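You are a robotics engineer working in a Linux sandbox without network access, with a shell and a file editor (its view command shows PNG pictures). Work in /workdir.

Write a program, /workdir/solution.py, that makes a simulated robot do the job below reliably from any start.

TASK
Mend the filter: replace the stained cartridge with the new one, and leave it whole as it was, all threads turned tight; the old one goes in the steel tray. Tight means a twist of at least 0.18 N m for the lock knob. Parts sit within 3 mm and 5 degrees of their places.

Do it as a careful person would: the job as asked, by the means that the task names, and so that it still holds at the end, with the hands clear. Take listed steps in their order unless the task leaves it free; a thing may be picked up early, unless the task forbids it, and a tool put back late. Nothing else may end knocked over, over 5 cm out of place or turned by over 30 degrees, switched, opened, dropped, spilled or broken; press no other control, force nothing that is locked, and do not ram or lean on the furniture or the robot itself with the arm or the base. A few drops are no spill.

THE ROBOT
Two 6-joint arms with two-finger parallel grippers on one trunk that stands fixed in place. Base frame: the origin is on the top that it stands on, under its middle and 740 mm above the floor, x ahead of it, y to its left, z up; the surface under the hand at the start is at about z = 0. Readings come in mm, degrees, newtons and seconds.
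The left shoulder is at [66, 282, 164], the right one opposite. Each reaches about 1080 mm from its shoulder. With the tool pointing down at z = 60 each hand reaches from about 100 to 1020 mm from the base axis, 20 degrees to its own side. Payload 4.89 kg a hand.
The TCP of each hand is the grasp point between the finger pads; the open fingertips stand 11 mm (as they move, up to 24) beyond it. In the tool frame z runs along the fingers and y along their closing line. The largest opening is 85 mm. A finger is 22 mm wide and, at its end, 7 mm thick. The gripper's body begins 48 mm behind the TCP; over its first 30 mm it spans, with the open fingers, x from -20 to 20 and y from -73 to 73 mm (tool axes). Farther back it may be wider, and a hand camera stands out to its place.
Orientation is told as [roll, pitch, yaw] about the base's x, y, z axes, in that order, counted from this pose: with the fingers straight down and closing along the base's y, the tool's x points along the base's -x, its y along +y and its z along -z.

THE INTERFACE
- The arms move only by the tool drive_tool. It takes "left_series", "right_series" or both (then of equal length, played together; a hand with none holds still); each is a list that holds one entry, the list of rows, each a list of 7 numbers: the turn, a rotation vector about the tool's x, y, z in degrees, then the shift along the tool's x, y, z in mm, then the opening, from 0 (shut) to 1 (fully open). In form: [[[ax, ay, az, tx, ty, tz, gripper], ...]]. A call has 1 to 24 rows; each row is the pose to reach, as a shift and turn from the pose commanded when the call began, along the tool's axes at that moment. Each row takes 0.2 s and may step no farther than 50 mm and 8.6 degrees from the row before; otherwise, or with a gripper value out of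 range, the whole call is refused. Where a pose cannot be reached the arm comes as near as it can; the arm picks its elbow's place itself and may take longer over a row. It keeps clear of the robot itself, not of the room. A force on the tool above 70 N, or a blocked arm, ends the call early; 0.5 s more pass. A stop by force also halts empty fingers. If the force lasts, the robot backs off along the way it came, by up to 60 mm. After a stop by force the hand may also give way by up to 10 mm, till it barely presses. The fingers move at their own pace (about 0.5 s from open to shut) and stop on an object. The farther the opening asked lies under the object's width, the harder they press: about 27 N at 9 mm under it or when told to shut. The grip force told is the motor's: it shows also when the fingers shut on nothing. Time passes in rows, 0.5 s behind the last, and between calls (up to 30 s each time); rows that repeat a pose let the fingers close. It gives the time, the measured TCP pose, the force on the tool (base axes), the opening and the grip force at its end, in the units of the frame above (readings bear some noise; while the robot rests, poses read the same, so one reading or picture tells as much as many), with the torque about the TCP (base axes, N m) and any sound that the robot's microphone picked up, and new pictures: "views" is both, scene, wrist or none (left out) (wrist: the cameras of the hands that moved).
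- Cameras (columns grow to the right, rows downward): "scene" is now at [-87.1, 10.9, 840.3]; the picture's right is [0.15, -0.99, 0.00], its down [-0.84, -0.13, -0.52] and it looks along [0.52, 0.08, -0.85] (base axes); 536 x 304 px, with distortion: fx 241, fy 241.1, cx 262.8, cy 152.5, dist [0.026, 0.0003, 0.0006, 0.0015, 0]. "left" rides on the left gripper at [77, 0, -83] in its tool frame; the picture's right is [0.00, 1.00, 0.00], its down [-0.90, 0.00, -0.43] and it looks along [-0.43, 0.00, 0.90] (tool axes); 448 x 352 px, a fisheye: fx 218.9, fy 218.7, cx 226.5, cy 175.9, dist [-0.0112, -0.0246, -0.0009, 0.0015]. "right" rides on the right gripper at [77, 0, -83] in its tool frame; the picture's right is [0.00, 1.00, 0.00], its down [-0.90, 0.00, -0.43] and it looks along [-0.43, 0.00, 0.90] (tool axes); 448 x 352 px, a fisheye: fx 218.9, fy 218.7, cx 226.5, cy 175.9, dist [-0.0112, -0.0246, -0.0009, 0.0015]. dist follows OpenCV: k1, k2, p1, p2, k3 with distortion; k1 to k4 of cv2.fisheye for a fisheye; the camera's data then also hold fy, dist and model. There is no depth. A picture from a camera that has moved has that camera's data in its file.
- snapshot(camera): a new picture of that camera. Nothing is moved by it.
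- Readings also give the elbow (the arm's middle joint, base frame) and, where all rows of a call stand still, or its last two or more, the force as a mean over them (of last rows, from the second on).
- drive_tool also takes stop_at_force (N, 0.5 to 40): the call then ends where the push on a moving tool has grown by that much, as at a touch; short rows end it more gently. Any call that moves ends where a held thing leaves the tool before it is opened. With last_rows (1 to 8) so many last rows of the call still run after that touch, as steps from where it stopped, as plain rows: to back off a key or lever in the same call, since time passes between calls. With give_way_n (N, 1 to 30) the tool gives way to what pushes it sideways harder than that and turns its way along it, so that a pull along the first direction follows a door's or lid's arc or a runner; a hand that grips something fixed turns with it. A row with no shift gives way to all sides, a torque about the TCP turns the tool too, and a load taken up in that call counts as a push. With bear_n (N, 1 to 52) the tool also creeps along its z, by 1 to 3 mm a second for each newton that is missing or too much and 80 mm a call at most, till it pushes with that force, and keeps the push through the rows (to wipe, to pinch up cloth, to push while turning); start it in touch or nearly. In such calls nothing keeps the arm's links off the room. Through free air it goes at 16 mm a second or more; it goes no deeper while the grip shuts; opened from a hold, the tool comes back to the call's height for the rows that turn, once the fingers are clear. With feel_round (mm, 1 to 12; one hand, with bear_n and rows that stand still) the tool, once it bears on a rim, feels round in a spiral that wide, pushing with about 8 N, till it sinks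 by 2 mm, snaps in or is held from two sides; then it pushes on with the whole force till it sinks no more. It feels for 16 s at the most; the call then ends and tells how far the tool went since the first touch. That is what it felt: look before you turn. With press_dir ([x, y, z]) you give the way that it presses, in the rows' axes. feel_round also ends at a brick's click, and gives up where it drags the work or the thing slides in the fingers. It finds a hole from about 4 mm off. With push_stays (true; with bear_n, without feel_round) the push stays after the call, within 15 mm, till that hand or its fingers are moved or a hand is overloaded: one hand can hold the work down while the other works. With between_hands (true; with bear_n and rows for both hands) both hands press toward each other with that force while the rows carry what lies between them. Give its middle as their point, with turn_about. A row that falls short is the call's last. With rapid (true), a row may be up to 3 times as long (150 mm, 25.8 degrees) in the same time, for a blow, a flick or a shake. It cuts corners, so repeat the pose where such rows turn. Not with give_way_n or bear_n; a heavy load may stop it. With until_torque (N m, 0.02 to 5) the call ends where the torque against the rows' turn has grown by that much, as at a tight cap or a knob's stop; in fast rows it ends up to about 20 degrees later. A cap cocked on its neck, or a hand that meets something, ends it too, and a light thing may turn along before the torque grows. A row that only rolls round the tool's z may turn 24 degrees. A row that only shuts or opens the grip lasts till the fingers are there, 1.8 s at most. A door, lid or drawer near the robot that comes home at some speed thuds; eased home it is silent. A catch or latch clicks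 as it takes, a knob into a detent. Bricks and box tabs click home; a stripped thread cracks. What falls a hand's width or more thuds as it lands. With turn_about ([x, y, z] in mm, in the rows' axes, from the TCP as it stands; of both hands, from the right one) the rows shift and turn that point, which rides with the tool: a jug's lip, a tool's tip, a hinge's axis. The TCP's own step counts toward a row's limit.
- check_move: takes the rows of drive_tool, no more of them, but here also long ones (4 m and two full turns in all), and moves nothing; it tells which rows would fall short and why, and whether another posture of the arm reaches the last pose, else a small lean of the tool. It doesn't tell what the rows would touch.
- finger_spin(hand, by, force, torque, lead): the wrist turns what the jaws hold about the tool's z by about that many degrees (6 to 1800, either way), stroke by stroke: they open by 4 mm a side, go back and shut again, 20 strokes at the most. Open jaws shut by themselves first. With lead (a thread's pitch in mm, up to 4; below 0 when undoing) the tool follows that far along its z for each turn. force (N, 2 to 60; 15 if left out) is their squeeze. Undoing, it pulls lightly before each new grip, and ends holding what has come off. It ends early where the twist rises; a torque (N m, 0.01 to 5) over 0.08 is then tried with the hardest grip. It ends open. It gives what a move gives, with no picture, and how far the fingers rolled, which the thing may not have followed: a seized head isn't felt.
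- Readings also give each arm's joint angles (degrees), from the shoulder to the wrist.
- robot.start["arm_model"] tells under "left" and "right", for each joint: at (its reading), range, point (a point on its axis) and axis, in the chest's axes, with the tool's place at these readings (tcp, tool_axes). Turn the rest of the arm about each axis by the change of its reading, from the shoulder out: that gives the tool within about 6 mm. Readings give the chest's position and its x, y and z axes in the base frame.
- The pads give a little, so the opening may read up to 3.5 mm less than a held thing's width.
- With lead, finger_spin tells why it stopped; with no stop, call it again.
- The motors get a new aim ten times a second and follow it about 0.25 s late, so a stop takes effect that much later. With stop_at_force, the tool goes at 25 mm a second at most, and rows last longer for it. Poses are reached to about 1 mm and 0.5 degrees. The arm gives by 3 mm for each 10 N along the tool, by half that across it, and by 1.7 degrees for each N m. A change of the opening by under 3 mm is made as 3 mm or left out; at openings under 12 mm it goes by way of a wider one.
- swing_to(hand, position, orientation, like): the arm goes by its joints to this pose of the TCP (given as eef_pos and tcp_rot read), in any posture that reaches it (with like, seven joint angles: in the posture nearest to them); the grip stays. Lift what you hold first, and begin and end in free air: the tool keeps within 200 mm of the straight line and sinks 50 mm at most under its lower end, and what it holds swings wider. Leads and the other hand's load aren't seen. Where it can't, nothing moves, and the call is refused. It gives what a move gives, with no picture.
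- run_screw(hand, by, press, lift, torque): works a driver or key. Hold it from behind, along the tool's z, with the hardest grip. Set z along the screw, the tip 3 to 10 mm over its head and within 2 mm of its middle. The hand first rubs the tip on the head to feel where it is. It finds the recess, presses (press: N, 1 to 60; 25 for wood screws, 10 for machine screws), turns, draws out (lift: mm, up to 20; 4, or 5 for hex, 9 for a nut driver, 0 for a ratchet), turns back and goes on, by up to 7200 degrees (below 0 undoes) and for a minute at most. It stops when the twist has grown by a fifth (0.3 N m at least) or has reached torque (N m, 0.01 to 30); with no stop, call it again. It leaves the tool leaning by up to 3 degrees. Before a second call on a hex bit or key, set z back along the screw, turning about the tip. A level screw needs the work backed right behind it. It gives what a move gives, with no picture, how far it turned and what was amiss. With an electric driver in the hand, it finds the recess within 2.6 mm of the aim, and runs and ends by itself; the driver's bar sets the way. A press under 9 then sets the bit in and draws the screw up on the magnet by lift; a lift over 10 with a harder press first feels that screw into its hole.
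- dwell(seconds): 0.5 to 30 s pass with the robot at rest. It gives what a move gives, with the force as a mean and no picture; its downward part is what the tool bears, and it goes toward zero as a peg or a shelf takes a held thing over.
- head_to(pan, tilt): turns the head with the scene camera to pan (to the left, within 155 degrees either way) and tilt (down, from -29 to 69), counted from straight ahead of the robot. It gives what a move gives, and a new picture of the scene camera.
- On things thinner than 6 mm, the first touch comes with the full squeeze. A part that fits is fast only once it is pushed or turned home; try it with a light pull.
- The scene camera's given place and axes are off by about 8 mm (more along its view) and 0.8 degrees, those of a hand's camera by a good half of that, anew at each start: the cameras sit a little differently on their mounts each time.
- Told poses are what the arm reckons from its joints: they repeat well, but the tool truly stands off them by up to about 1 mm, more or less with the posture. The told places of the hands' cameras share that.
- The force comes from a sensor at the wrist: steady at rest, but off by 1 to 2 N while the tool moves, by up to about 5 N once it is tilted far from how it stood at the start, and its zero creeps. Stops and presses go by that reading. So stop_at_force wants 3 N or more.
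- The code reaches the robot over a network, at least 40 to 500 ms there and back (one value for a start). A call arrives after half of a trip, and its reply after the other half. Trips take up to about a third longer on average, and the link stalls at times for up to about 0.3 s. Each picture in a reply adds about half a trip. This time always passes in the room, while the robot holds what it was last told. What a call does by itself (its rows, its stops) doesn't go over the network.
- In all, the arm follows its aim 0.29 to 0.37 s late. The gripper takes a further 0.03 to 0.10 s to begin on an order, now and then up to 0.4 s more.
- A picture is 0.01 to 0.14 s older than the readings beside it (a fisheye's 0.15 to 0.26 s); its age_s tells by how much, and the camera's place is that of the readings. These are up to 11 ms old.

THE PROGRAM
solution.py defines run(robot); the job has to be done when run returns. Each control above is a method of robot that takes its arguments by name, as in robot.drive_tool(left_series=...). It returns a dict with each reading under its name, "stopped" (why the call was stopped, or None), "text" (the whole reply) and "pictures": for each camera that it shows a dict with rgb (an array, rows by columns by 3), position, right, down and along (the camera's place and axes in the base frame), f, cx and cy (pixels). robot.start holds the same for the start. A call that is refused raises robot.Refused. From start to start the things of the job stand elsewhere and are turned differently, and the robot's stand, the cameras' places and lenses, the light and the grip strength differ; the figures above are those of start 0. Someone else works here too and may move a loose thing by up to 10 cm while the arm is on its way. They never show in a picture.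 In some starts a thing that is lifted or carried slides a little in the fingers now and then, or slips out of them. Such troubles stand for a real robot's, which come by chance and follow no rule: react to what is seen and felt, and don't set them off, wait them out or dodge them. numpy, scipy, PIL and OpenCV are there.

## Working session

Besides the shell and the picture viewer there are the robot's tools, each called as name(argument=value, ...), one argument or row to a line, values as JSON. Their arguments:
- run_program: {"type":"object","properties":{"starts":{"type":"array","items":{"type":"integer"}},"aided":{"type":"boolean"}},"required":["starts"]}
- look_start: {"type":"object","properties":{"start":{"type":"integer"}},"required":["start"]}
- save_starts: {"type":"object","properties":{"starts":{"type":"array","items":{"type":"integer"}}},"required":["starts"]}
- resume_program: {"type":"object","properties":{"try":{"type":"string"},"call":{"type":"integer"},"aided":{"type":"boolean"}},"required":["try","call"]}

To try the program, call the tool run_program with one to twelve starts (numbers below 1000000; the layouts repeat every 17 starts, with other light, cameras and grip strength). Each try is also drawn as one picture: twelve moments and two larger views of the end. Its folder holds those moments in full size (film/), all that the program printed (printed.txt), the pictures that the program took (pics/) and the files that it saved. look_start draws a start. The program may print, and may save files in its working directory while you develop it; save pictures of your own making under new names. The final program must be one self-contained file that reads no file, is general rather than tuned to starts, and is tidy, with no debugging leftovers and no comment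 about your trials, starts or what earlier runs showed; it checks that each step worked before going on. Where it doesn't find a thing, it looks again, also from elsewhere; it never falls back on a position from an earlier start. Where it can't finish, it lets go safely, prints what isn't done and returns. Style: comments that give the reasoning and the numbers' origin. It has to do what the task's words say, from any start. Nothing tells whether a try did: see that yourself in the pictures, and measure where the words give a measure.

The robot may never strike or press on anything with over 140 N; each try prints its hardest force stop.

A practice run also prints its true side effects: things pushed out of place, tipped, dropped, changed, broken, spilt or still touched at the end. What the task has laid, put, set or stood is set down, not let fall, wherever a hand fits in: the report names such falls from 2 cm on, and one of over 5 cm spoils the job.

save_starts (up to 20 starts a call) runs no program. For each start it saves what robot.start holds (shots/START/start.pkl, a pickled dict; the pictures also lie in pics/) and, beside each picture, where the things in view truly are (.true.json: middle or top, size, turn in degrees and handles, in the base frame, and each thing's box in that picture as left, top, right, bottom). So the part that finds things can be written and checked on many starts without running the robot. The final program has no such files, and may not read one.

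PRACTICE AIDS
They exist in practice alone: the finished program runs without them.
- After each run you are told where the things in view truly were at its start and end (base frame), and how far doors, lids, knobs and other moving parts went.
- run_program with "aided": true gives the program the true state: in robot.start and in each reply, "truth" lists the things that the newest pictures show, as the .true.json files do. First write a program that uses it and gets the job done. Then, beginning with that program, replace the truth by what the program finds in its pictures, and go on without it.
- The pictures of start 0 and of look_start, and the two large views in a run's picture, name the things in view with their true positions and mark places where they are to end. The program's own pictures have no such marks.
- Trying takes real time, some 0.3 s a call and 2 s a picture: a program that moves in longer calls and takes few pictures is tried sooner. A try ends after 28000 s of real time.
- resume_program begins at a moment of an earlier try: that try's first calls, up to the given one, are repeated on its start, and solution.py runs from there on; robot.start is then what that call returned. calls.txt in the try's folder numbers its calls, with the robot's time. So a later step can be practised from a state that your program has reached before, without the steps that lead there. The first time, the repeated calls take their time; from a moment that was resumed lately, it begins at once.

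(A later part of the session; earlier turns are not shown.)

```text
                                                                                                                     ~~~~^^^^^^^^^^^^^^^^^^
  File "solution.py", line 51, in go
    return s.play(poses+[poses[-1]]*hold,tag,**kw)
           ~~~~~~^^^^^^^^^^^^^^^^^^^^^^^^^^^^^^^^^
  File "solution.py", line 42, in play
    s.sync(); print(r['text']); raise Short()
                                ^^^^^^^^^^^^^
<run_path>.Short

start 10: the program crashed; ended at 263 s after 163 calls; force stops 0; side effects: none; picture: runs/014_start10/film.png
truly, at the start (base frame, mm): new cartridge middle [240.0, 7.0, 38.0], turned 75.0 degrees; filter housing middle [355.0, 70.0, 87.0], turned -90.0 degrees; lock knob middle [355.0, 70.0, 159.0], turned -90.0 degrees; stained cartridge middle [355.0, 70.0, 70.0], turned -90.0 degrees; filter scrap top [283.0, 245.0, 4.0], turned -73.0 degrees; leaflet middle [568.0, 3.0, 133.0], turned -84.0 degrees
truly, at the end (base frame, mm): new cartridge middle [355.0, 70.0, 70.0], turned 72.0 degrees; filter housing middle [180.0, 110.0, 63.0], turned -90.0 degrees; sealing collar middle [355.0, 70.0, 116.0], turned -90.0 degrees; lock knob middle [330.0, -69.0, 9.0], turned -108.0 degrees; stained cartridge middle [283.0, 245.0, 42.0], turned -90.0 degrees; filter scrap top [283.0, 245.0, 4.0], turned -73.0 degrees; leaflet middle [568.0, 3.0, 133.0], turned -84.0 degrees; steel tray middle [283.0, 245.0, 14.0], turned -73.0 degrees; leaflet middle [614.0, -520.0, 133.0], turned -90.0 degrees; press frame middle [395.0, -520.0, 62.0], turned -90.0 degrees; enamel dish middle [415.0, -305.0, 25.0], turned -90.0 degrees; cucumber piece middle [306.0,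 -305.0, 21.0], turned -90.0 degrees; bamboo board middle [275.0, -305.0, 5.0], turned -90.0 degrees; cucumber piece middle [244.0, -305.0, 21.0], turned -90.0 degrees; yoke bar middle [260.0, -520.0, 8.0], turned -90.0 degrees
246.0 p=[210.9, -110.5, 204.8] rot=[-0.2, -0.1, 0.1] F=[-0.5, 0.5, -0.4] Mz=-0.01 w=29.9 ff=34.5  
    lifted sealing collar t 246.0 at [211.0, -110.0, 185.0] rel [0.1, 0.5, -19.8] -90.0 0 [176.0, 194.0] w 29.9
carry  t=248.8 p=[354.9, 69.7, 204.5] rot=[-0.1, -0.1, 0.1] F=[-0.7, -0.3, 0.1] Mz=-0.01 w=29.9 ff=34.5  
    over sealing collar t 250.0 at [356.0, 70.0, 186.0] rel [0.1, -0.1, -19.7] -90.0 0 [177.0, 195.0] w 29.9
in     t=254.6 p=[355.4, 69.8, 137.3] rot=[-0.1, -0.1, 0.0] F=[0.2, -0.2, 2.1] Mz=-0.01 w=29.9 ff=34.3 TOUCH 
press  t=258.7 p=[355.1, 69.8, 135.8] rot=[-0.1, -0.2, 0.0] F=[-6.4, 4.5, 26.7] Mz=-0.02 w=29.9 ff=34.8  ['heard: snap']
    in sealing collar t 258.7 at [355.0, 70.0, 116.0] rel [-0.1, 0.2, -19.8] -90.0 0 [107.0, 125.0] w 29.9
t: 262.5
left_eef_pos: [354.9, 69.6, 170.0]
left_tcp_rot: [-0.1, -0.2, 0.0]
left_contact_force: [-0.6, 0.0, -0.4]
left_moment: [0.0, -0.09, -0.01]
left_grip_width: 54.7
left_finger_force: 0.1
left_joint angles: [32.9, -1.7, 0.0, 118.6, 117.1, 90.0, 32.9]
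left_elbow: [45.1, 421.2, 589.1]
right_eef_pos: [399.3, -420.1, 400.0]
right_tcp_rot: [0.1, 0.1, 0.0]
right_contact_force: [0.0, 0.4, -0.2]
right_moment: [-0.07, 0.01, 0.0]
right_grip_width: 85.1
right_finger_force: 0.0
right_joint angles: [-23.3, -23.6, 0.0, 100.5, 76.8, 89.9, -23.3]
right_elbow: [-93.1, -346.0, 553.9]
left joints allow a turn about the tool's z of: [200.0, -140.0]
chest position: [0.1, 0.1, 164.0]
chest axes: [[1.0, 0.0, 0.0], [0.0, 1.0, 0.0], [0.0, 0.0, 1.0]]
head pan, tilt: [18.8, 62.7]
Traceback (most recent call last):
  File "solution.py", line 121, in run
    try: job(a,F)
         ~~~^^^^^
  File "solution.py", line 159, in job
    a.go(at(F,125),stop_at_force=5,tag='in'); a.go(hold=14,bear_n=26,tag='press'); held(a,C,'in'); a.go(a.pos,g=55); a.go(at(F,180),hold=1); see(a,'after',C); a.go(at(F,240))
                                                                                                                     ~~~~^^^^^^^^^^^^^^^^^^
  File "solution.py", line 51, in go
    return s.play(poses+[poses[-1]]*hold,tag,**kw)
           ~~~~~~^^^^^^^^^^^^^^^^^^^^^^^^^^^^^^^^^
  File "solution.py", line 42, in play
    s.sync(); print(r['text']); raise Short()
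                                ^^^^^^^^^^^^^
<run_path>.Short

start 11: the program crashed; ended at 261 s after 163 calls; force stops 0; side effects: none; picture: runs/014_start11/film.png
truly, at the start (base frame, mm): new cartridge middle [260.0, -134.0, 38.0], turned 174.0 degrees; filter housing middle [355.0, 70.0, 87.0], turned -90.0 degrees; lock knob middle [355.0, 70.0, 159.0], turned -90.0 degrees; stained cartridge middle [355.0, 70.0, 70.0], turned -90.0 degrees; filter scrap top [348.0, 296.0, 4.0], turned -106.0 degrees; steel tray middle [348.0, 296.0, 14.0], turned -106.0 degrees; cup peg middle [385.0, 600.0, 48.0], turned 90.0 degrees; leaflet middle [604.0, 29.0, 133.0], turned -95.0 degrees; cup peg middle [320.0, 600.0, 48.0], turned 90.0 degrees
truly, at the end (base frame, mm): new cartridge middle [355.0, 69.0, 70.0], turned 174.0 degrees; filter housing middle [241.0, 150.0, 63.0], turned -90.0 degrees; sealing collar middle [355.0, 70.0, 116.0], turned -90.0 degrees; lock knob middle [240.0, -9.0, 9.0], turned -108.0 degrees; stained cartridge middle [349.0, 296.0, 42.0], turned -90.0 degrees; filter scrap top [348.0, 296.0, 4.0], turned -106.0 degrees; leaflet middle [604.0, 29.0, 133.0], turned -95.0 degrees; steel tray middle [348.0, 296.0, 14.0], turned -106.0 degrees; leaflet middle [614.0, -520.0, 133.0], turned -90.0 degrees; press frame middle [395.0, -520.0, 62.0], turned -90.0 degrees; enamel dish middle [415.0, -305.0, 25.0], turned -90.0 degrees; cucumber piece middle [306.0, -305.0, 21.0], turned -90.0 degrees; bamboo board middle [275.0, -305.0, 5.0], turned -90.0 degrees; cucumber piece middle [244.0, -305.0, 21.0], turned -90.0 degrees; yoke bar middle [260.0, -520.0, 8.0], turned -90.0 degrees
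 t=244.0 p=[370.1, -100.0, 204.7] rot=[0.1, -0.1, -0.1] F=[0.2, -0.2, -0.1] Mz=0.0 w=30.0 ff=33.0  
    lifted sealing collar t 244.0 at [369.0, -100.0, 185.0] rel [-1.1, 0.0, -19.7] -90.0 0 [176.0, 194.0] w 30.0
carry  t=246.3 p=[354.1, 69.4, 205.1] rot=[0.0, -0.1, 0.0] F=[0.0, -0.8, 0.1] Mz=0.02 w=30.0 ff=32.7  
    over sealing collar t 247.5 at [355.0, 70.0, 185.0] rel [0.0, -0.3, -20.0] -90.0 0 [176.0, 194.0] w 30.0
in     t=252.1 p=[355.6, 70.0, 137.7] rot=[0.0, -0.1, -0.1] F=[0.0, -0.1, 1.4] Mz=0.02 w=30.0 ff=32.4 TOUCH 
press  t=256.1 p=[356.0, 70.0, 134.8] rot=[0.0, -0.2, -0.1] F=[-5.5, 4.3, 26.5] Mz=0.02 w=30.0 ff=32.7  ['heard: snap']
    in sealing collar t 256.1 at [355.0, 70.0, 116.0] rel [-1.0, 0.0, -18.8] -90.0 0 [107.0, 125.0] w 30.0
t: 260.4
left_eef_pos: [353.5, 70.1, 170.3]
left_tcp_rot: [0.0, -0.1, 0.0]
left_contact_force: [0.4, -0.3, -0.2]
left_moment: [0.06, 0.07, 0.02]
left_grip_width: 54.7
left_finger_force: 0.1
left_joint angles: [33.0, -1.8, 0.0, 118.6, 116.9, 90.1, 33.0]
left_elbow: [45.1, 421.0, 589.1]
right_eef_pos: [399.5, -419.9, 400.5]
right_tcp_rot: [0.0, 0.0, 0.0]
right_contact_force: [-0.2, -0.1, -0.3]
right_moment: [0.02, -0.02, -0.02]
right_grip_width: 85.1
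right_finger_force: 0.0
right_joint angles: [-23.2, -23.5, 0.0, 100.5, 76.9, 90.0, -23.2]
right_elbow: [-92.8, -347.1, 554.0]
left joints allow a turn about the tool's z of: [200.0, -140.0]
chest position: [-0.0, -0.1, 164.0]
chest axes: [[1.0, 0.0, 0.0], [0.0, 1.0, 0.0], [0.0, 0.0, 1.0]]
head pan, tilt: [1.8, 62.0]
Traceback (most recent call last):
  File "solution.py", line 121, in run
    try: job(a,F)
         ~~~^^^^^
  File "solution.py", line 159, in job
    a.go(at(F,125),stop_at_force=5,tag='in'); a.go(hold=14,bear_n=26,tag='press'); held(a,C,'in'); a.go(a.pos,g=55); a.go(at(F,180),hold=1); see(a,'after',C); a.go(at(F,240))
                                                                                                                     ~~~~^^^^^^^^^^^^^^^^^^
  File "solution.py", line 51, in go
    return s.play(poses+[poses[-1]]*hold,tag,**kw)
           ~~~~~~^^^^^^^^^^^^^^^^^^^^^^^^^^^^^^^^^
  File "solution.py", line 42, in play
    s.sync(); print(r['text']); raise Short()
                                ^^^^^^^^^^^^^
<run_path>.Short

start 12: the program crashed; ended at 237 s after 163 calls; force stops 0; side effects: none; picture: runs/014_start12/film.png
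truly, at the start (base frame, mm): new cartridge middle [279.0, -79.0, 38.0], turned 43.0 degrees; filter housing middle [355.0, 70.0, 87.0], turned -90.0 degrees; lock knob middle [355.0, 70.0, 159.0], turned -90.0 degrees; stained cartridge middle [355.0, 70.0, 70.0], turned -90.0 degrees; filter scrap top [263.0, 280.0, 4.0], turned -75.0 degrees; leaflet middle [572.0, 24.0, 133.0], turned -99.0 degrees
truly, at the end (base frame, mm): new cartridge middle [356.0, 70.0, 70.0], turned 44.0 degrees; filter housing middle [391.0, -110.0, 63.0], turned -90.0 degrees; sealing collar middle [355.0, 70.0, 116.0], turned -90.0 degrees; lock knob middle [220.0, 30.0, 9.0], turned -108.0 degrees; stained cartridge middle [263.0, 280.0, 42.0], turned -90.0 degrees; filter scrap top [263.0, 280.0, 4.0], turned -75.0 degrees; leaflet middle [572.0, 24.0, 133.0], turned -99.0 degrees; steel tray middle [263.0, 280.0, 14.0], turned -75.0 degrees; leaflet middle [614.0, -520.0, 133.0], turned -90.0 degrees; press frame middle [395.0, -520.0, 62.0], turned -90.0 degrees; enamel dish middle [415.0, -305.0, 25.0], turned -90.0 degrees; cucumber piece middle [306.0, -305.0, 21.0], turned -90.0 degrees; bamboo board middle [275.0, -305.0, 5.0], turned -90.0 degrees; cucumber piece middle [244.0, -305.0, 21.0], turned -90.0 degrees; yoke bar middle [260.0, -520.0, 8.0], turned -90.0 degrees
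=221.8 p=[170.0, 140.1, 204.7] rot=[-0.2, 0.1, 0.2] F=[-0.3, -0.1, 0.0] Mz=-0.04 w=30.0 ff=23.6  
    lifted sealing collar t 221.8 at [170.0, 140.0, 185.0] rel [0.0, -0.1, -19.7] -90.0 0 [176.0, 194.0] w 30.0
carry  t=224.0 p=[355.6, 69.7, 204.5] rot=[-0.2, 0.1, 0.2] F=[-0.6, 0.4, 0.0] Mz=-0.04 w=30.0 ff=23.6  
    over sealing collar t 225.1 at [355.0, 70.0, 186.0] rel [-0.4, 0.4, -19.6] -90.0 0 [177.0, 195.0] w 30.0
in     t=229.3 p=[354.8, 70.1, 137.2] rot=[-0.2, 0.1, 0.2] F=[-0.2, -0.1, 1.4] Mz=-0.03 w=30.0 ff=23.6 TOUCH 
press  t=233.2 p=[355.0, 70.0, 134.8] rot=[-0.1, -0.2, 0.2] F=[-2.5, 4.3, 26.3] Mz=0.01 w=30.0 ff=23.7  ['heard: snap']
    in sealing collar t 233.2 at [355.0, 70.0, 116.0] rel [0.0, 0.0, -18.8] -90.0 0 [107.0, 125.0] w 30.0
t: 236.8
left_eef_pos: [354.7, 70.1, 170.5]
left_tcp_rot: [-0.1, -0.2, 0.3]
left_contact_force: [0.0, 0.1, -0.1]
left_moment: [-0.03, -0.05, -0.03]
left_grip_width: 55.4
left_finger_force: 0.2
left_joint angles: [32.9, -1.8, 0.0, 118.6, 117.0, 90.1, 33.2]
left_elbow: [45.3, 420.9, 588.9]
right_eef_pos: [399.8, -420.0, 400.1]
right_tcp_rot: [0.0, 0.1, 0.1]
right_contact_force: [-0.5, 1.0, -0.5]
right_moment: [-0.16, -0.07, 0.04]
right_grip_width: 85.0
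right_finger_force: 0.0
right_joint angles: [-23.2, -23.5, 0.0, 100.5, 76.9, 90.1, -23.3]
right_elbow: [-93.0, -346.9, 553.9]
left joints allow a turn about the tool's z of: [200.0, -140.0]
chest position: [-0.1, 0.2, 164.2]
chest axes: [[1.0, 0.0, 0.0], [0.0, 1.0, 0.0], [0.0, 0.0, 1.0]]
head pan, tilt: [-0.4, 64.9]
Traceback (most recent call last):
  File "solution.py", line 121, in run
    try: job(a,F)
         ~~~^^^^^
  File "solution.py", line 159, in job
    a.go(at(F,125),stop_at_force=5,tag='in'); a.go(hold=14,bear_n=26,tag='press'); held(a,C,'in'); a.go(a.pos,g=55); a.go(at(F,180),hold=1); see(a,'after',C); a.go(at(F,240))
                                                                                                                     ~~~~^^^^^^^^^^^^^^^^^^
  File "solution.py", line 51, in go
    return s.play(poses+[poses[-1]]*hold,tag,**kw)
           ~~~~~~^^^^^^^^^^^^^^^^^^^^^^^^^^^^^^^^^
  File "solution.py", line 42, in play
    s.sync(); print(r['text']); raise Short()
                                ^^^^^^^^^^^^^
<run_path>.Short

start 14: the program crashed; ended at 224 s after 163 calls; force stops 0; side effects: none; picture: runs/014_start14/film.png
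truly, at the start (base frame, mm): new cartridge middle [325.0, -196.0, 38.0], turned -90.0 degrees; filter housing middle [355.0, 70.0, 87.0], turned -90.0 degrees; lock knob middle [355.0, 70.0, 159.0], turned -90.0 degrees; stained cartridge middle [355.0, 70.0, 70.0], turned -90.0 degrees; filter scrap top [217.0, 167.0, 4.0], turned -94.0 degrees; leaflet middle [571.0, 19.0, 133.0], turned -91.0 degrees; enamel dish middle [415.0, -305.0, 25.0], turned -90.0 degrees
truly, at the end (base frame, mm): new cartridge middle [356.0, 70.0, 70.0], turned -90.0 degrees; filter housing middle [380.0, 209.0, 63.0], turned -90.0 degrees; sealing collar middle [355.0, 70.0, 116.0], turned -91.0 degrees; lock knob middle [241.0, -11.0, 9.0], turned -109.0 degrees; stained cartridge middle [216.0, 167.0, 42.0], turned -90.0 degrees; filter scrap top [217.0, 167.0, 4.0], turned -94.0 degrees; leaflet middle [571.0, 19.0, 133.0], turned -91.0 degrees; steel tray middle [217.0, 167.0, 14.0], turned -94.0 degrees; leaflet middle [614.0, -520.0, 133.0], turned -90.0 degrees; press frame middle [395.0, -520.0, 62.0], turned -90.0 degrees; enamel dish middle [415.0, -305.0, 25.0], turned -90.0 degrees; cucumber piece middle [306.0, -305.0, 21.0], turned -90.0 degrees; bamboo board middle [275.0, -305.0, 5.0], turned -90.0 degrees; cucumber piece middle [244.0, -305.0, 21.0], turned -90.0 degrees; yoke bar middle [260.0, -520.0, 8.0], turned -90.0 degrees
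210.6 p=[341.3, -80.4, 204.9] rot=[-0.1, 0.2, 0.2] F=[-0.6, -0.4, -0.3] Mz=-0.01 w=29.9 ff=40.2  
    lifted sealing collar t 210.6 at [341.0, -81.0, 184.0] rel [-0.3, -0.6, -20.9] -90.0 0 [175.0, 193.0] w 29.9
carry  t=212.6 p=[355.1, 69.8, 204.2] rot=[-0.1, 0.3, 0.2] F=[-0.1, -0.3, -0.2] Mz=-0.01 w=29.9 ff=40.6  
    over sealing collar t 213.6 at [354.0, 69.0, 185.0] rel [-1.2, -0.6, -20.2] -90.0 0 [176.0, 194.0] w 29.9
in     t=217.1 p=[355.0, 70.4, 154.0] rot=[-0.1, 0.2, 0.2] F=[0.4, 0.1, -0.3] Mz=0.0 w=29.9 ff=40.6 TOUCH 
press  t=220.9 p=[355.5, 70.1, 137.0] rot=[0.0, 0.0, -0.1] F=[-5.0, 3.6, 24.2] Mz=0.05 w=29.9 ff=40.4  ['heard: snap']
    in sealing collar t 220.9 at [355.0, 70.0, 116.0] rel [-0.5, -0.1, -21.0] -91.0 0 [107.0, 125.0] w 29.9
t: 224.1
left_eef_pos: [354.4, 70.5, 170.2]
left_tcp_rot: [-0.1, 0.0, -0.1]
left_contact_force: [-0.2, -0.2, -0.2]
left_moment: [0.04, 0.0, 0.0]
left_grip_width: 54.7
left_finger_force: 0.0
left_joint angles: [32.8, -1.8, 0.0, 118.6, 116.8, 90.0, 32.8]
left_elbow: [45.0, 421.1, 589.0]
right_eef_pos: [400.5, -419.8, 399.6]
right_tcp_rot: [0.1, 0.0, 0.0]
right_contact_force: [-0.6, -0.1, 1.1]
right_moment: [0.02, -0.06, -0.01]
right_grip_width: 85.1
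right_finger_force: 0.0
right_joint angles: [-23.2, -23.4, 0.0, 100.5, 77.0, 90.0, -23.2]
right_elbow: [-93.2, -346.9, 553.9]
left joints allow a turn about the tool's z of: [200.0, -140.0]
chest position: [-0.1, 0.1, 164.1]
chest axes: [[1.0, 0.0, 0.0], [0.0, 1.0, 0.0], [0.0, 0.0, 1.0]]
head pan, tilt: [-11.3, 66.5]
Traceback (most recent call last):
  File "solution.py", line 121, in run
    try: job(a,F)
         ~~~^^^^^
  File "solution.py", line 159, in job
    a.go(at(F,125),stop_at_force=5,tag='in'); a.go(hold=14,bear_n=26,tag='press'); held(a,C,'in'); a.go(a.pos,g=55); a.go(at(F,180),hold=1); see(a,'after',C); a.go(at(F,240))
                                                                                                                     ~~~~^^^^^^^^^^^^^^^^^^
  File "solution.py", line 51, in go
    return s.play(poses+[poses[-1]]*hold,tag,**kw)
           ~~~~~~^^^^^^^^^^^^^^^^^^^^^^^^^^^^^^^^^
  File "solution.py", line 42, in play
    s.sync(); print(r['text']); raise Short()
                                ^^^^^^^^^^^^^
<run_path>.Short

start 15: the program crashed; ended at 265 s after 163 calls; force stops 0; side effects: none; picture: runs/014_start15/film.png
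truly, at the start (base frame, mm): new cartridge middle [351.0, -66.0, 38.0], turned -72.0 degrees; filter housing middle [355.0, 70.0, 87.0], turned -90.0 degrees; lock knob middle [355.0, 70.0, 159.0], turned -90.0 degrees; stained cartridge middle [355.0, 70.0, 70.0], turned -90.0 degrees; filter scrap top [318.0, 220.0, 4.0], turned -80.0 degrees; leaflet middle [566.0, 171.0, 133.0], turned -88.0 degrees; enamel dish middle [415.0, -305.0, 25.0], turned -90.0 degrees; cup peg middle [385.0, 600.0, 48.0], turned 90.0 degrees; cucumber piece middle [306.0, -305.0, 21.0], turned -90.0 degrees
truly, at the end (base frame, mm): new cartridge middle [356.0, 70.0, 70.0], turned -72.0 degrees; filter housing middle [190.0, 100.0, 63.0], turned -90.0 degrees; sealing collar middle [355.0, 70.0, 116.0], turned -90.0 degrees; lock knob middle [240.0, -11.0, 9.0], turned -108.0 degrees; stained cartridge middle [318.0, 220.0, 42.0], turned -90.0 degrees; filter scrap top [318.0, 220.0, 4.0], turned -80.0 degrees; steel tray middle [318.0, 220.0, 14.0], turned -80.0 degrees; leaflet middle [566.0, 171.0, 133.0], turned -88.0 degrees; leaflet middle [614.0, -520.0, 133.0], turned -90.0 degrees; press frame middle [395.0, -520.0, 62.0], turned -90.0 degrees; enamel dish middle [415.0, -305.0, 25.0], turned -90.0 degrees; cucumber piece middle [306.0, -305.0, 21.0], turned -90.0 degrees; bamboo board middle [275.0, -305.0, 5.0], turned -90.0 degrees; cucumber piece middle [244.0, -305.0, 21.0], turned -90.0 degrees; yoke bar middle [260.0, -520.0, 8.0], turned -90.0 degrees
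 t=247.8 p=[250.1, -131.3, 204.4] rot=[0.0, -0.2, 0.2] F=[-0.4, -0.2, -0.2] Mz=0.0 w=30.0 ff=33.1  
    lifted sealing collar t 247.8 at [250.0, -132.0, 184.0] rel [-0.1, -0.7, -20.4] -90.0 0 [175.0, 193.0] w 30.0
carry  t=250.6 p=[354.7, 70.2, 204.7] rot=[-0.1, -0.2, 0.2] F=[0.0, -0.1, -0.5] Mz=0.01 w=30.0 ff=33.0  
    over sealing collar t 251.8 at [355.0, 70.0, 185.0] rel [0.2, -0.2, -19.6] -90.0 0 [176.0, 194.0] w 30.0
in     t=256.4 p=[354.9, 70.0, 137.8] rot=[0.0, -0.2, 0.2] F=[-0.6, -0.1, 1.3] Mz=0.01 w=30.0 ff=32.8 TOUCH 
press  t=260.5 p=[354.6, 70.2, 134.5] rot=[0.0, -0.3, 0.3] F=[-6.1, 3.5, 25.6] Mz=0.05 w=30.0 ff=33.0  ['heard: snap']
    in sealing collar t 260.5 at [355.0, 70.0, 116.0] rel [0.4, -0.2, -18.5] -90.0 0 [107.0, 125.0] w 30.0
t: 264.9
left_eef_pos: [355.4, 69.6, 170.5]
left_tcp_rot: [0.0, -0.2, 0.2]
left_contact_force: [-0.7, 0.0, -0.3]
left_moment: [0.0, -0.12, 0.01]
left_grip_width: 54.8
left_finger_force: 0.2
left_joint angles: [32.9, -1.7, 0.0, 118.5, 117.0, 90.1, 33.2]
left_elbow: [45.9, 421.0, 589.2]
right_eef_pos: [399.9, -419.6, 399.9]
right_tcp_rot: [-0.1, 0.0, 0.0]
right_contact_force: [0.9, 0.6, 0.6]
right_moment: [-0.07, 0.14, 0.01]
right_grip_width: 85.2
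right_finger_force: 0.1
right_joint angles: [-23.2, -23.5, 0.0, 100.5, 77.0, 90.0, -23.1]
right_elbow: [-93.1, -347.1, 554.0]
left joints allow a turn about the tool's z of: [200.0, -140.0]
chest position: [-0.0, -0.1, 163.9]
chest axes: [[1.0, 0.0, 0.0], [0.0, 1.0, 0.0], [0.0, 0.0, 1.0]]
head pan, tilt: [-2.5, 63.8]
Traceback (most recent call last):
  File "solution.py", line 121, in run
    try: job(a,F)
         ~~~^^^^^
  File "solution.py", line 159, in job
    a.go(at(F,125),stop_at_force=5,tag='in'); a.go(hold=14,bear_n=26,tag='press'); held(a,C,'in'); a.go(a.pos,g=55); a.go(at(F,180),hold=1); see(a,'after',C); a.go(at(F,240))
                                                                                                                     ~~~~^^^^^^^^^^^^^^^^^^
  File "solution.py", line 51, in go
    return s.play(poses+[poses[-1]]*hold,tag,**kw)
           ~~~~~~^^^^^^^^^^^^^^^^^^^^^^^^^^^^^^^^^
  File "solution.py", line 42, in play
    s.sync(); print(r['text']); raise Short()
                                ^^^^^^^^^^^^^
<run_path>.Short

start 16: the program crashed; ended at 194 s after 163 calls; force stops 0; side effects: none; picture: runs/014_start16/film.png
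truly, at the start (base frame, mm): new cartridge middle [363.0, -61.0, 38.0], turned -48.0 degrees; filter housing middle [355.0, 70.0, 87.0], turned -90.0 degrees; lock knob middle [355.0, 70.0, 159.0], turned -90.0 degrees; stained cartridge middle [355.0, 70.0, 70.0], turned -90.0 degrees; filter scrap top [223.0, 186.0, 4.0], turned -87.0 degrees; leaflet middle [598.0, 94.0, 133.0], turned -87.0 degrees; enamel dish middle [415.0, -305.0, 25.0], turned -90.0 degrees
truly, at the end (base frame, mm): new cartridge middle [356.0, 70.0, 70.0], turned -47.0 degrees; filter housing middle [390.0, 210.0, 63.0], turned -90.0 degrees; sealing collar middle [355.0, 70.0, 116.0], turned -90.0 degrees; lock knob middle [240.0, -10.0, 9.0], turned -109.0 degrees; stained cartridge middle [223.0, 186.0, 42.0], turned -90.0 degrees; filter scrap top [223.0, 186.0, 4.0], turned -87.0 degrees; steel tray middle [223.0, 186.0, 14.0], turned -87.0 degrees; leaflet middle [598.0, 94.0, 133.0], turned -87.0 degrees; leaflet middle [614.0, -520.0, 133.0], turned -90.0 degrees; press frame middle [395.0, -520.0, 62.0], turned -90.0 degrees; enamel dish middle [415.0, -305.0, 25.0], turned -90.0 degrees; cucumber piece middle [306.0, -305.0, 21.0], turned -90.0 degrees; bamboo board middle [275.0, -305.0, 5.0], turned -90.0 degrees; cucumber piece middle [244.0, -305.0, 21.0], turned -90.0 degrees; yoke bar middle [260.0, -520.0, 8.0], turned -90.0 degrees
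0
lift   t=182.4 p=[268.9, -130.4, 204.7] rot=[0.3, 0.0, 0.2] F=[-0.4, -0.1, -0.6] Mz=0.01 w=30.0 ff=30.2  
    lifted sealing collar t 182.4 at [269.0, -130.0, 184.0] rel [0.1, 0.4, -20.7] -90.0 0 [175.0, 193.0] w 30.0
carry  t=184.1 p=[354.5, 69.6, 205.1] rot=[0.0, 0.0, 0.2] F=[-0.6, -0.8, -0.2] Mz=0.02 w=30.0 ff=29.9  
    over sealing collar t 185.0 at [356.0, 70.0, 185.0] rel [0.5, -0.1, -20.1] -90.0 0 [175.0, 194.0] w 30.0
in     t=187.2 p=[355.1, 69.9, 176.1] rot=[0.1, 0.0, 0.2] F=[-0.5, -0.4, -0.3] Mz=0.0 w=30.0 ff=29.8 TOUCH 
press  t=190.9 p=[355.3, 69.9, 135.1] rot=[0.0, 0.0, 0.2] F=[-6.6, 3.5, 26.5] Mz=0.04 w=30.0 ff=29.9  ['heard: snap']
    in sealing collar t 190.9 at [355.0, 70.0, 116.0] rel [-0.3, 0.1, -19.1] -90.0 0 [107.0, 125.0] w 30.0
t: 193.5
left_eef_pos: [355.4, 70.0, 170.4]
left_tcp_rot: [0.0, 0.0, 0.2]
left_contact_force: [-0.5, -0.2, -0.8]
left_moment: [0.07, -0.04, 0.0]
left_grip_width: 54.8
left_finger_force: 0.2
left_joint angles: [32.8, -1.7, 0.0, 118.4, 116.7, 90.0, 33.0]
left_elbow: [46.1, 420.9, 588.9]
right_eef_pos: [399.7, -420.1, 399.8]
right_tcp_rot: [0.0, 0.0, 0.0]
right_contact_force: [-0.1, 0.2, 0.1]
right_moment: [-0.01, 0.0, 0.0]
right_grip_width: 85.1
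right_finger_force: 0.1
right_joint angles: [-23.3, -23.6, 0.0, 100.6, 77.0, 90.0, -23.2]
right_elbow: [-93.0, -346.1, 554.0]
left joints allow a turn about the tool's z of: [200.0, -140.0]
chest position: [0.1, -0.0, 164.0]
chest axes: [[1.0, 0.0, 0.0], [0.0, 1.0, 0.0], [0.0, 0.0, 1.0]]
head pan, tilt: [21.7, 63.6]
Traceback (most recent call last):
  File "solution.py", line 121, in run
    try: job(a,F)
         ~~~^^^^^
  File "solution.py", line 159, in job
    a.go(at(F,125),stop_at_force=5,tag='in'); a.go(hold=14,bear_n=26,tag='press'); held(a,C,'in'); a.go(a.pos,g=55); a.go(at(F,180),hold=1); see(a,'after',C); a.go(at(F,240))
                                                                                                                     ~~~~^^^^^^^^^^^^^^^^^^
  File "solution.py", line 51, in go
    return s.play(poses+[poses[-1]]*hold,tag,**kw)
           ~~~~~~^^^^^^^^^^^^^^^^^^^^^^^^^^^^^^^^^
  File "solution.py", line 42, in play
    s.sync(); print(r['text']); raise Short()
                                ^^^^^^^^^^^^^
<run_path>.Short
```

```bash
cd /workdir; ls; ls dev runs; cat dev/lib1.py
```

```text
dev
pics
runs
shots
solution.py
start0
dev:
aided1.py
cam.py
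lib0.py
lib1.py
mont.py

runs:
002_start0
003_start0
004_start0
005_start0
006_start0
007_start0
008_start0
009_start0
010_start0
011_start0
012_start0
013_start5
014_start1
014_start10
014_start11
014_start12
014_start14
014_start15
014_start16
014_start2
014_start3
014_start4
014_start7
014_start8
import numpy as np, cv2, pickle, json
from scipy.spatial.transform import Rotation as Rot
DOWN=np.diag([-1.,1.,-1.])
def rpy(r=0,p=0,y=0): return Rot.from_euler('xyz',[r,p,y],degrees=True).as_matrix()@DOWN
class Short(Exception): pass
class Hand:
    def __init__(s,robot,side):
        s.robot=robot; s.side=side; s.sign=1 if side=='left' else -1
        s.take(robot.start); s.opening=s.width if s.squeeze<5 else 0; s.sync(); s.lean=round(s.r[side+'_tcp_rot'][1]/5)*5
    def take(s,r):
        h=s.side; s.r=r
        s.pos=np.array(r[h+'_eef_pos'],float); s.axes=rpy(*r[h+'_tcp_rot']); s.width=r[h+'_grip_width']; s.force=np.array(r[h+'_contact_force']); s.moment=np.array(r[h+'_moment'])
        s.squeeze=r[h+'_finger_force']; s.q=r[h+'_joint angles']
    def sync(s):
        s.aim=s.pos.copy(); s.aim_axes=s.axes.copy()
        rough=s.sign*(s.q[6]-s.q[0]); y=s.r[s.side+'_tcp_rot'][2]
        s.yaw=y+360*round((rough-y)/360)
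    def mid_yaw(s,p):
        dx,dy=p[0]-60,p[1]-420*s.sign
        return np.degrees(np.arctan2(dy,dx)+s.sign*np.arcsin(min(1,133.3/np.hypot(dx,dy))))
    def show(s,tag=''):
        r=s.r;h=s.side
        st=r['stopped'] or ''
        if "row's line" in st: st='TOUCH'
        print(f"{tag:6s} t={r['t']} p={r[h+'_eef_pos']} rot={r[h+'_tcp_rot']} F={r[h+'_contact_force']} Mz={r[h+'_moment'][2]} w={r[h+'_grip_width']} ff={r[h+'_finger_force']} {st}", [l for l in r['text'].split('\n') if not l.startswith(('left','right','chest','head','t:','stop'))] or '')
    def play(s,poses,tag='',**kw):
        while poses:
            ch,poses=poses[:24],poses[24:]
            rows=[[*np.degrees(Rot.from_matrix(s.aim_axes.T@rpy(0,l,y)).as_rotvec()),*(s.aim_axes.T@(q-s.aim)),min(1,g/85)] for q,y,l,g in ch]
            rows=[[float(v) for v in r] for r in rows]
            a0=s.aim.copy()
            r=s.robot.drive_tool(**{s.side+'_series':[rows]},**kw); s.take(r)
            s.aim,s.yaw,s.lean,s.opening=ch[-1]; s.aim_axes=rpy(0,s.lean,s.yaw)
            if tag or r['stopped']: s.show(tag)
            if r['stopped'] and "row's line" in r['stopped']:
                d=(s.aim-a0)/np.linalg.norm(s.aim-a0); s.aim=a0+d*((s.pos-a0)@d); break
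            if 'bear_n' in kw and not r['stopped']:
                s.aim=s.pos.copy(); break
            if r['stopped'] or 'give_way_n' in kw:
                s.sync(); break
            if np.linalg.norm(s.pos-s.aim)>8 or np.degrees(Rot.from_matrix(s.axes.T@s.aim_axes).magnitude())>3:
                s.sync(); print(r['text']); raise Short()
            if np.linalg.norm(s.force)<3: s.aim=s.aim+0.7*(s.pos-s.aim)
        return r
    def go(s,p=None,yaw=None,g=None,lean=None,step=45,astep=8,hold=0,tag='',**kw):
        p=s.aim if p is None else np.array(p,float); yaw=s.yaw if yaw is None else yaw; lean=s.lean if lean is None else lean
        g=s.opening if g is None else g
        d=np.linalg.norm(p-s.aim)
        n=int(max(1,np.ceil(d/step),np.ceil(np.hypot(yaw-s.yaw,lean-s.lean)/astep)))
        poses=[(s.aim+(p-s.aim)*k/n, s.yaw+(yaw-s.yaw)*k/n,s.lean+(lean-s.lean)*k/n,g) for k in range(1,n+1)]
        return s.play(poses+[poses[-1]]*hold,tag,**kw)
    def roll(s,by,lead=0,astep=23,g=None,tag='',hold=0,**kw):
        g=s.opening if g is None else g
        n=int(np.ceil(abs(by)/astep))
        rows=[[0.,0.,float(-by*k/n),0.,0.,float(-lead*by*k/n/360),float(min(1,g/85))] for k in range(1,n+1)]
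        r=s.robot.drive_tool(**{s.side+'_series':[rows+rows[-1:]*hold]},**kw); s.take(r)
        s.aim=s.aim+s.aim_axes[:,2]*rows[-1][5]; s.aim_axes=s.aim_axes@Rot.from_euler('z',-by,degrees=True).as_matrix(); s.yaw+=by; s.opening=g
        if r['stopped'] or 'bear_n' in kw or 'give_way_n' in kw: s.sync()
        if tag or r['stopped']: s.show(tag)
        return r
def truth(r,name):
    for t in (r.get('truth') or []):
        if t['name']==name: return t
def tr(r,*names):
    for n in names:
        t=truth(r,n)
        if t: print('   TRUE',n,t.get('centre'),t['yaw'],t.get('tilt'),t.get('foot_top_z'))
def look(a,name,*names):
    r=a.robot.snapshot(camera=a.side); pic=r['pictures'][a.side]
    pickle.dump(dict(pic=pic,p=a.pos,R=a.axes,w=a.width,truth=r.get('truth')),open(name+'.pkl','wb'))
    tr(r,*names)
    return r
def spin(a,**kw):
    r=a.robot.finger_spin(hand=a.side,**kw); a.take(r); a.sync(); a.show('spin'); a.opening=a.width if a.squeeze<5 else 0
    return r
```

```bash
cd /workdir; cat dev/aided1.py | sed -n '/^def run/,$p' | head -220; cat dev/cam.py; cat dev/mont.py
```

```text
def run(robot):
    note(robot.start)
    b=Hand(robot,'right'); b.go([400,-420,400])
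    a=Hand(robot,'left'); F=xy(K)
    try: job(a,F)
    except Lost: pass
def job(a,F):
    m=a.mid_yaw(F)
    a.go([a.aim[0],a.aim[1],390])
    for dy in (200,0,-200):
        a.go([F[0]+60,F[1]+dy,390],0,hold=1); see(a,'survey')
    a.go(at(F,290),0,hold=1); see(a,'cal')
    a.roll(m+150-a.yaw,hold=1); see(a,'cal')
    a.go(at(F,200),hold=1); see(a,'cal')
    a.roll(-120,hold=1); see(a,'cal')
    a.roll(-120,hold=1); see(a,'cal')
    a.roll(m-162-a.yaw,g=50); a.go(at(F,176))
    for i in range(10):
        a.go(g=0)
        a.roll(m+162-a.yaw,lead=1.25)
        if i>=6:
            z=a.aim.copy(); a.go(z+[0,0,3],tag='pull')
            if a.force[2]>-3: break
            a.go(z)
        a.go(g=46); a.roll(m-162-a.yaw)
    held(a,K,'off')
    a.go(at(F,205),tag='lift'); held(a,K,'lifted'); a.roll(-a.yaw)
    pk=spot(F,[]); put(a,K,pk,26,205)
    a.go(at(F,240),g=65); a.go(at(F,190),hold=1); see(a,'near',H); a.go(at(F,156)); a.go(g=0,tag='grip'); held(a,H,'gripped')
    a.go(at(F,230),tag='lift'); held(a,H,'half'); a.go(at(F,315),tag='lift'); held(a,H,'lifted')
    ph=spot(F,[pk]); put(a,H,ph,132,315)
    a.go(at(F,240),g=55); a.go(at(F,170),hold=1); see(a,'near',C); a.go(at(F,136)); a.go(g=0,tag='grip'); held(a,C,'gripped')
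    a.go(at(F,205),tag='lift'); held(a,C,'lifted')
    pc=spot(F,[pk,ph]); put(a,C,pc,29,205)
    a.go(at(F,240),g=75); a.go(at(F,125),hold=1); see(a,'near',O); a.go(at(F,110),stop_at_force=4); a.go(a.aim+[0,0,1.5]); a.go(g=0,tag='grip'); held(a,O,'gripped')
    a.go(at(F,190),tag='lift'); held(a,O,'half'); a.go(at(F,268),tag='lift'); held(a,O,'lifted')
    a.go(at(xy(T),268),hold=1); see(a,'tray',T)
    put(a,O,xy(T),91,268)
    p=take(a,N,87,54); a.go(at(p,150),tag='lift'); held(a,N,'half'); a.go(at(p,265),tag='lift'); held(a,N,'lifted')
    a.go(at(F,262),tag='carry'); a.go(at(F,262)); held(a,N,'over')
    a.go(at(F,110),stop_at_force=6,tag='in'); held(a,N,'in'); a.go(g=75); a.go(at(F,170),hold=1); see(a,'after',N); a.go(at(F,240))
    p=take(a,C,29,30); a.go(at(p,205),tag='lift'); held(a,C,'lifted'); a.go(at(F,205),tag='carry'); a.go(at(F,205)); held(a,C,'over')
    a.go(at(F,125),stop_at_force=5,tag='in'); a.go(hold=14,bear_n=26,tag='press'); held(a,C,'in'); a.go(a.pos,g=55); a.go(at(F,180),hold=1); see(a,'after',C); a.go(at(F,240))
    p=take(a,H,133,42); a.go(at(p,315),tag='lift'); held(a,H,'lifted'); a.go(at(F,315),tag='carry'); a.go(at(F,315)); held(a,H,'over')
    a.go(at(F,148),stop_at_force=6,tag='in'); held(a,H,'in'); a.go(g=65); a.go(at(F,200),hold=1); see(a,'after',H); a.go(at(F,240))
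    p=take(a,K,26,33); a.go(at(p,205),tag='lift'); held(a,K,'lifted'); a.go(at(F,205),tag='carry'); a.roll(m+160-a.yaw); a.go(at(F,205)); held(a,K,'over')
    a.go(at(F,170),stop_at_force=4,tag='in'); held(a,K,'in'); a.roll(-320,lead=1.25,tag='screw'); held(a,K,'in')
    a.go(g=60); a.go(at(F,240))
import numpy as np, cv2, pickle, json
from PIL import Image
def proj(pic,P):
    A=np.array([pic['right'],pic['down'],pic['along']]); q=(np.asarray(P,float)-pic['position'])@A.T
    r=np.hypot(q[...,0],q[...,1])+1e-9; k=pic['dist']
    if pic['model']=='fisheye':
        t=np.arctan2(r,q[...,2]); s=t*(1+k[0]*t**2+k[1]*t**4+k[2]*t**6+k[3]*t**8)/r
    else:
        t=r/q[...,2]; s=(1+k[0]*t**2+k[1]*t**4)/q[...,2]
    return np.stack([pic['f']*q[...,0]*s+pic['cx'],pic['fy']*q[...,1]*s+pic['cy']],-1)
def ortho(pic,c,z,half,res):
    g=np.arange(-half,half+res/2,res); X,Y=np.meshgrid(c[0]-g,c[1]-g,indexing='ij')
    uv=proj(pic,np.stack([X,Y,np.full_like(X,z)],-1)).astype(np.float32)
    return cv2.remap(pic['rgb'],uv[...,0],uv[...,1],cv2.INTER_CUBIC)
def load(f): return pickle.load(open(f,'rb'))['pic']
def ring(c,r,z,n=72):
    a=np.linspace(0,2*np.pi,n); return np.stack([c[0]+r*np.cos(a),c[1]+r*np.sin(a),np.full(n,z)],-1)
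def overlay(pic,curves,sc=3,crop=None):
    im=cv2.resize(pic['rgb'],None,fx=sc,fy=sc,interpolation=cv2.INTER_CUBIC).copy()
    for P in curves:
        uv=(proj(pic,P)+0.5)*sc-0.5
        cv2.polylines(im,[np.round(uv*16).astype(np.int32)],False,(255,0,0),1,cv2.LINE_AA,4)
    if crop is not None:
        c,h=crop; u,v=(proj(pic,c)*sc).astype(int); im=cv2.copyMakeBorder(im,h,h,h,h,cv2.BORDER_CONSTANT)[v:v+2*h,u:u+2*h]
    return im[::-1,::-1]
import sys
from PIL import Image, ImageDraw
# mont.py out scale cols files...
out,sc,cols=sys.argv[1],float(sys.argv[2]),int(sys.argv[3]); fs=sys.argv[4:]
ims=[]
for f in fs:
    im=Image.open(f).convert('RGB')
    if im.size==(448,352): im=im.rotate(180)
    im=im.resize((int(im.width*sc),int(im.height*sc)),Image.LANCZOS)
    ImageDraw.Draw(im).text((3,3),f[-40:],fill=(255,255,0)); ims.append(im)
w=max(i.width for i in ims);h=max(i.height for i in ims)
W=Image.new('RGB',(w*min(cols,len(ims)),h*((len(ims)+cols-1)//cols)))
for k,i in enumerate(ims): W.paste(i,(w*(k%cols),h*(k//cols)))
W.save(out)
```

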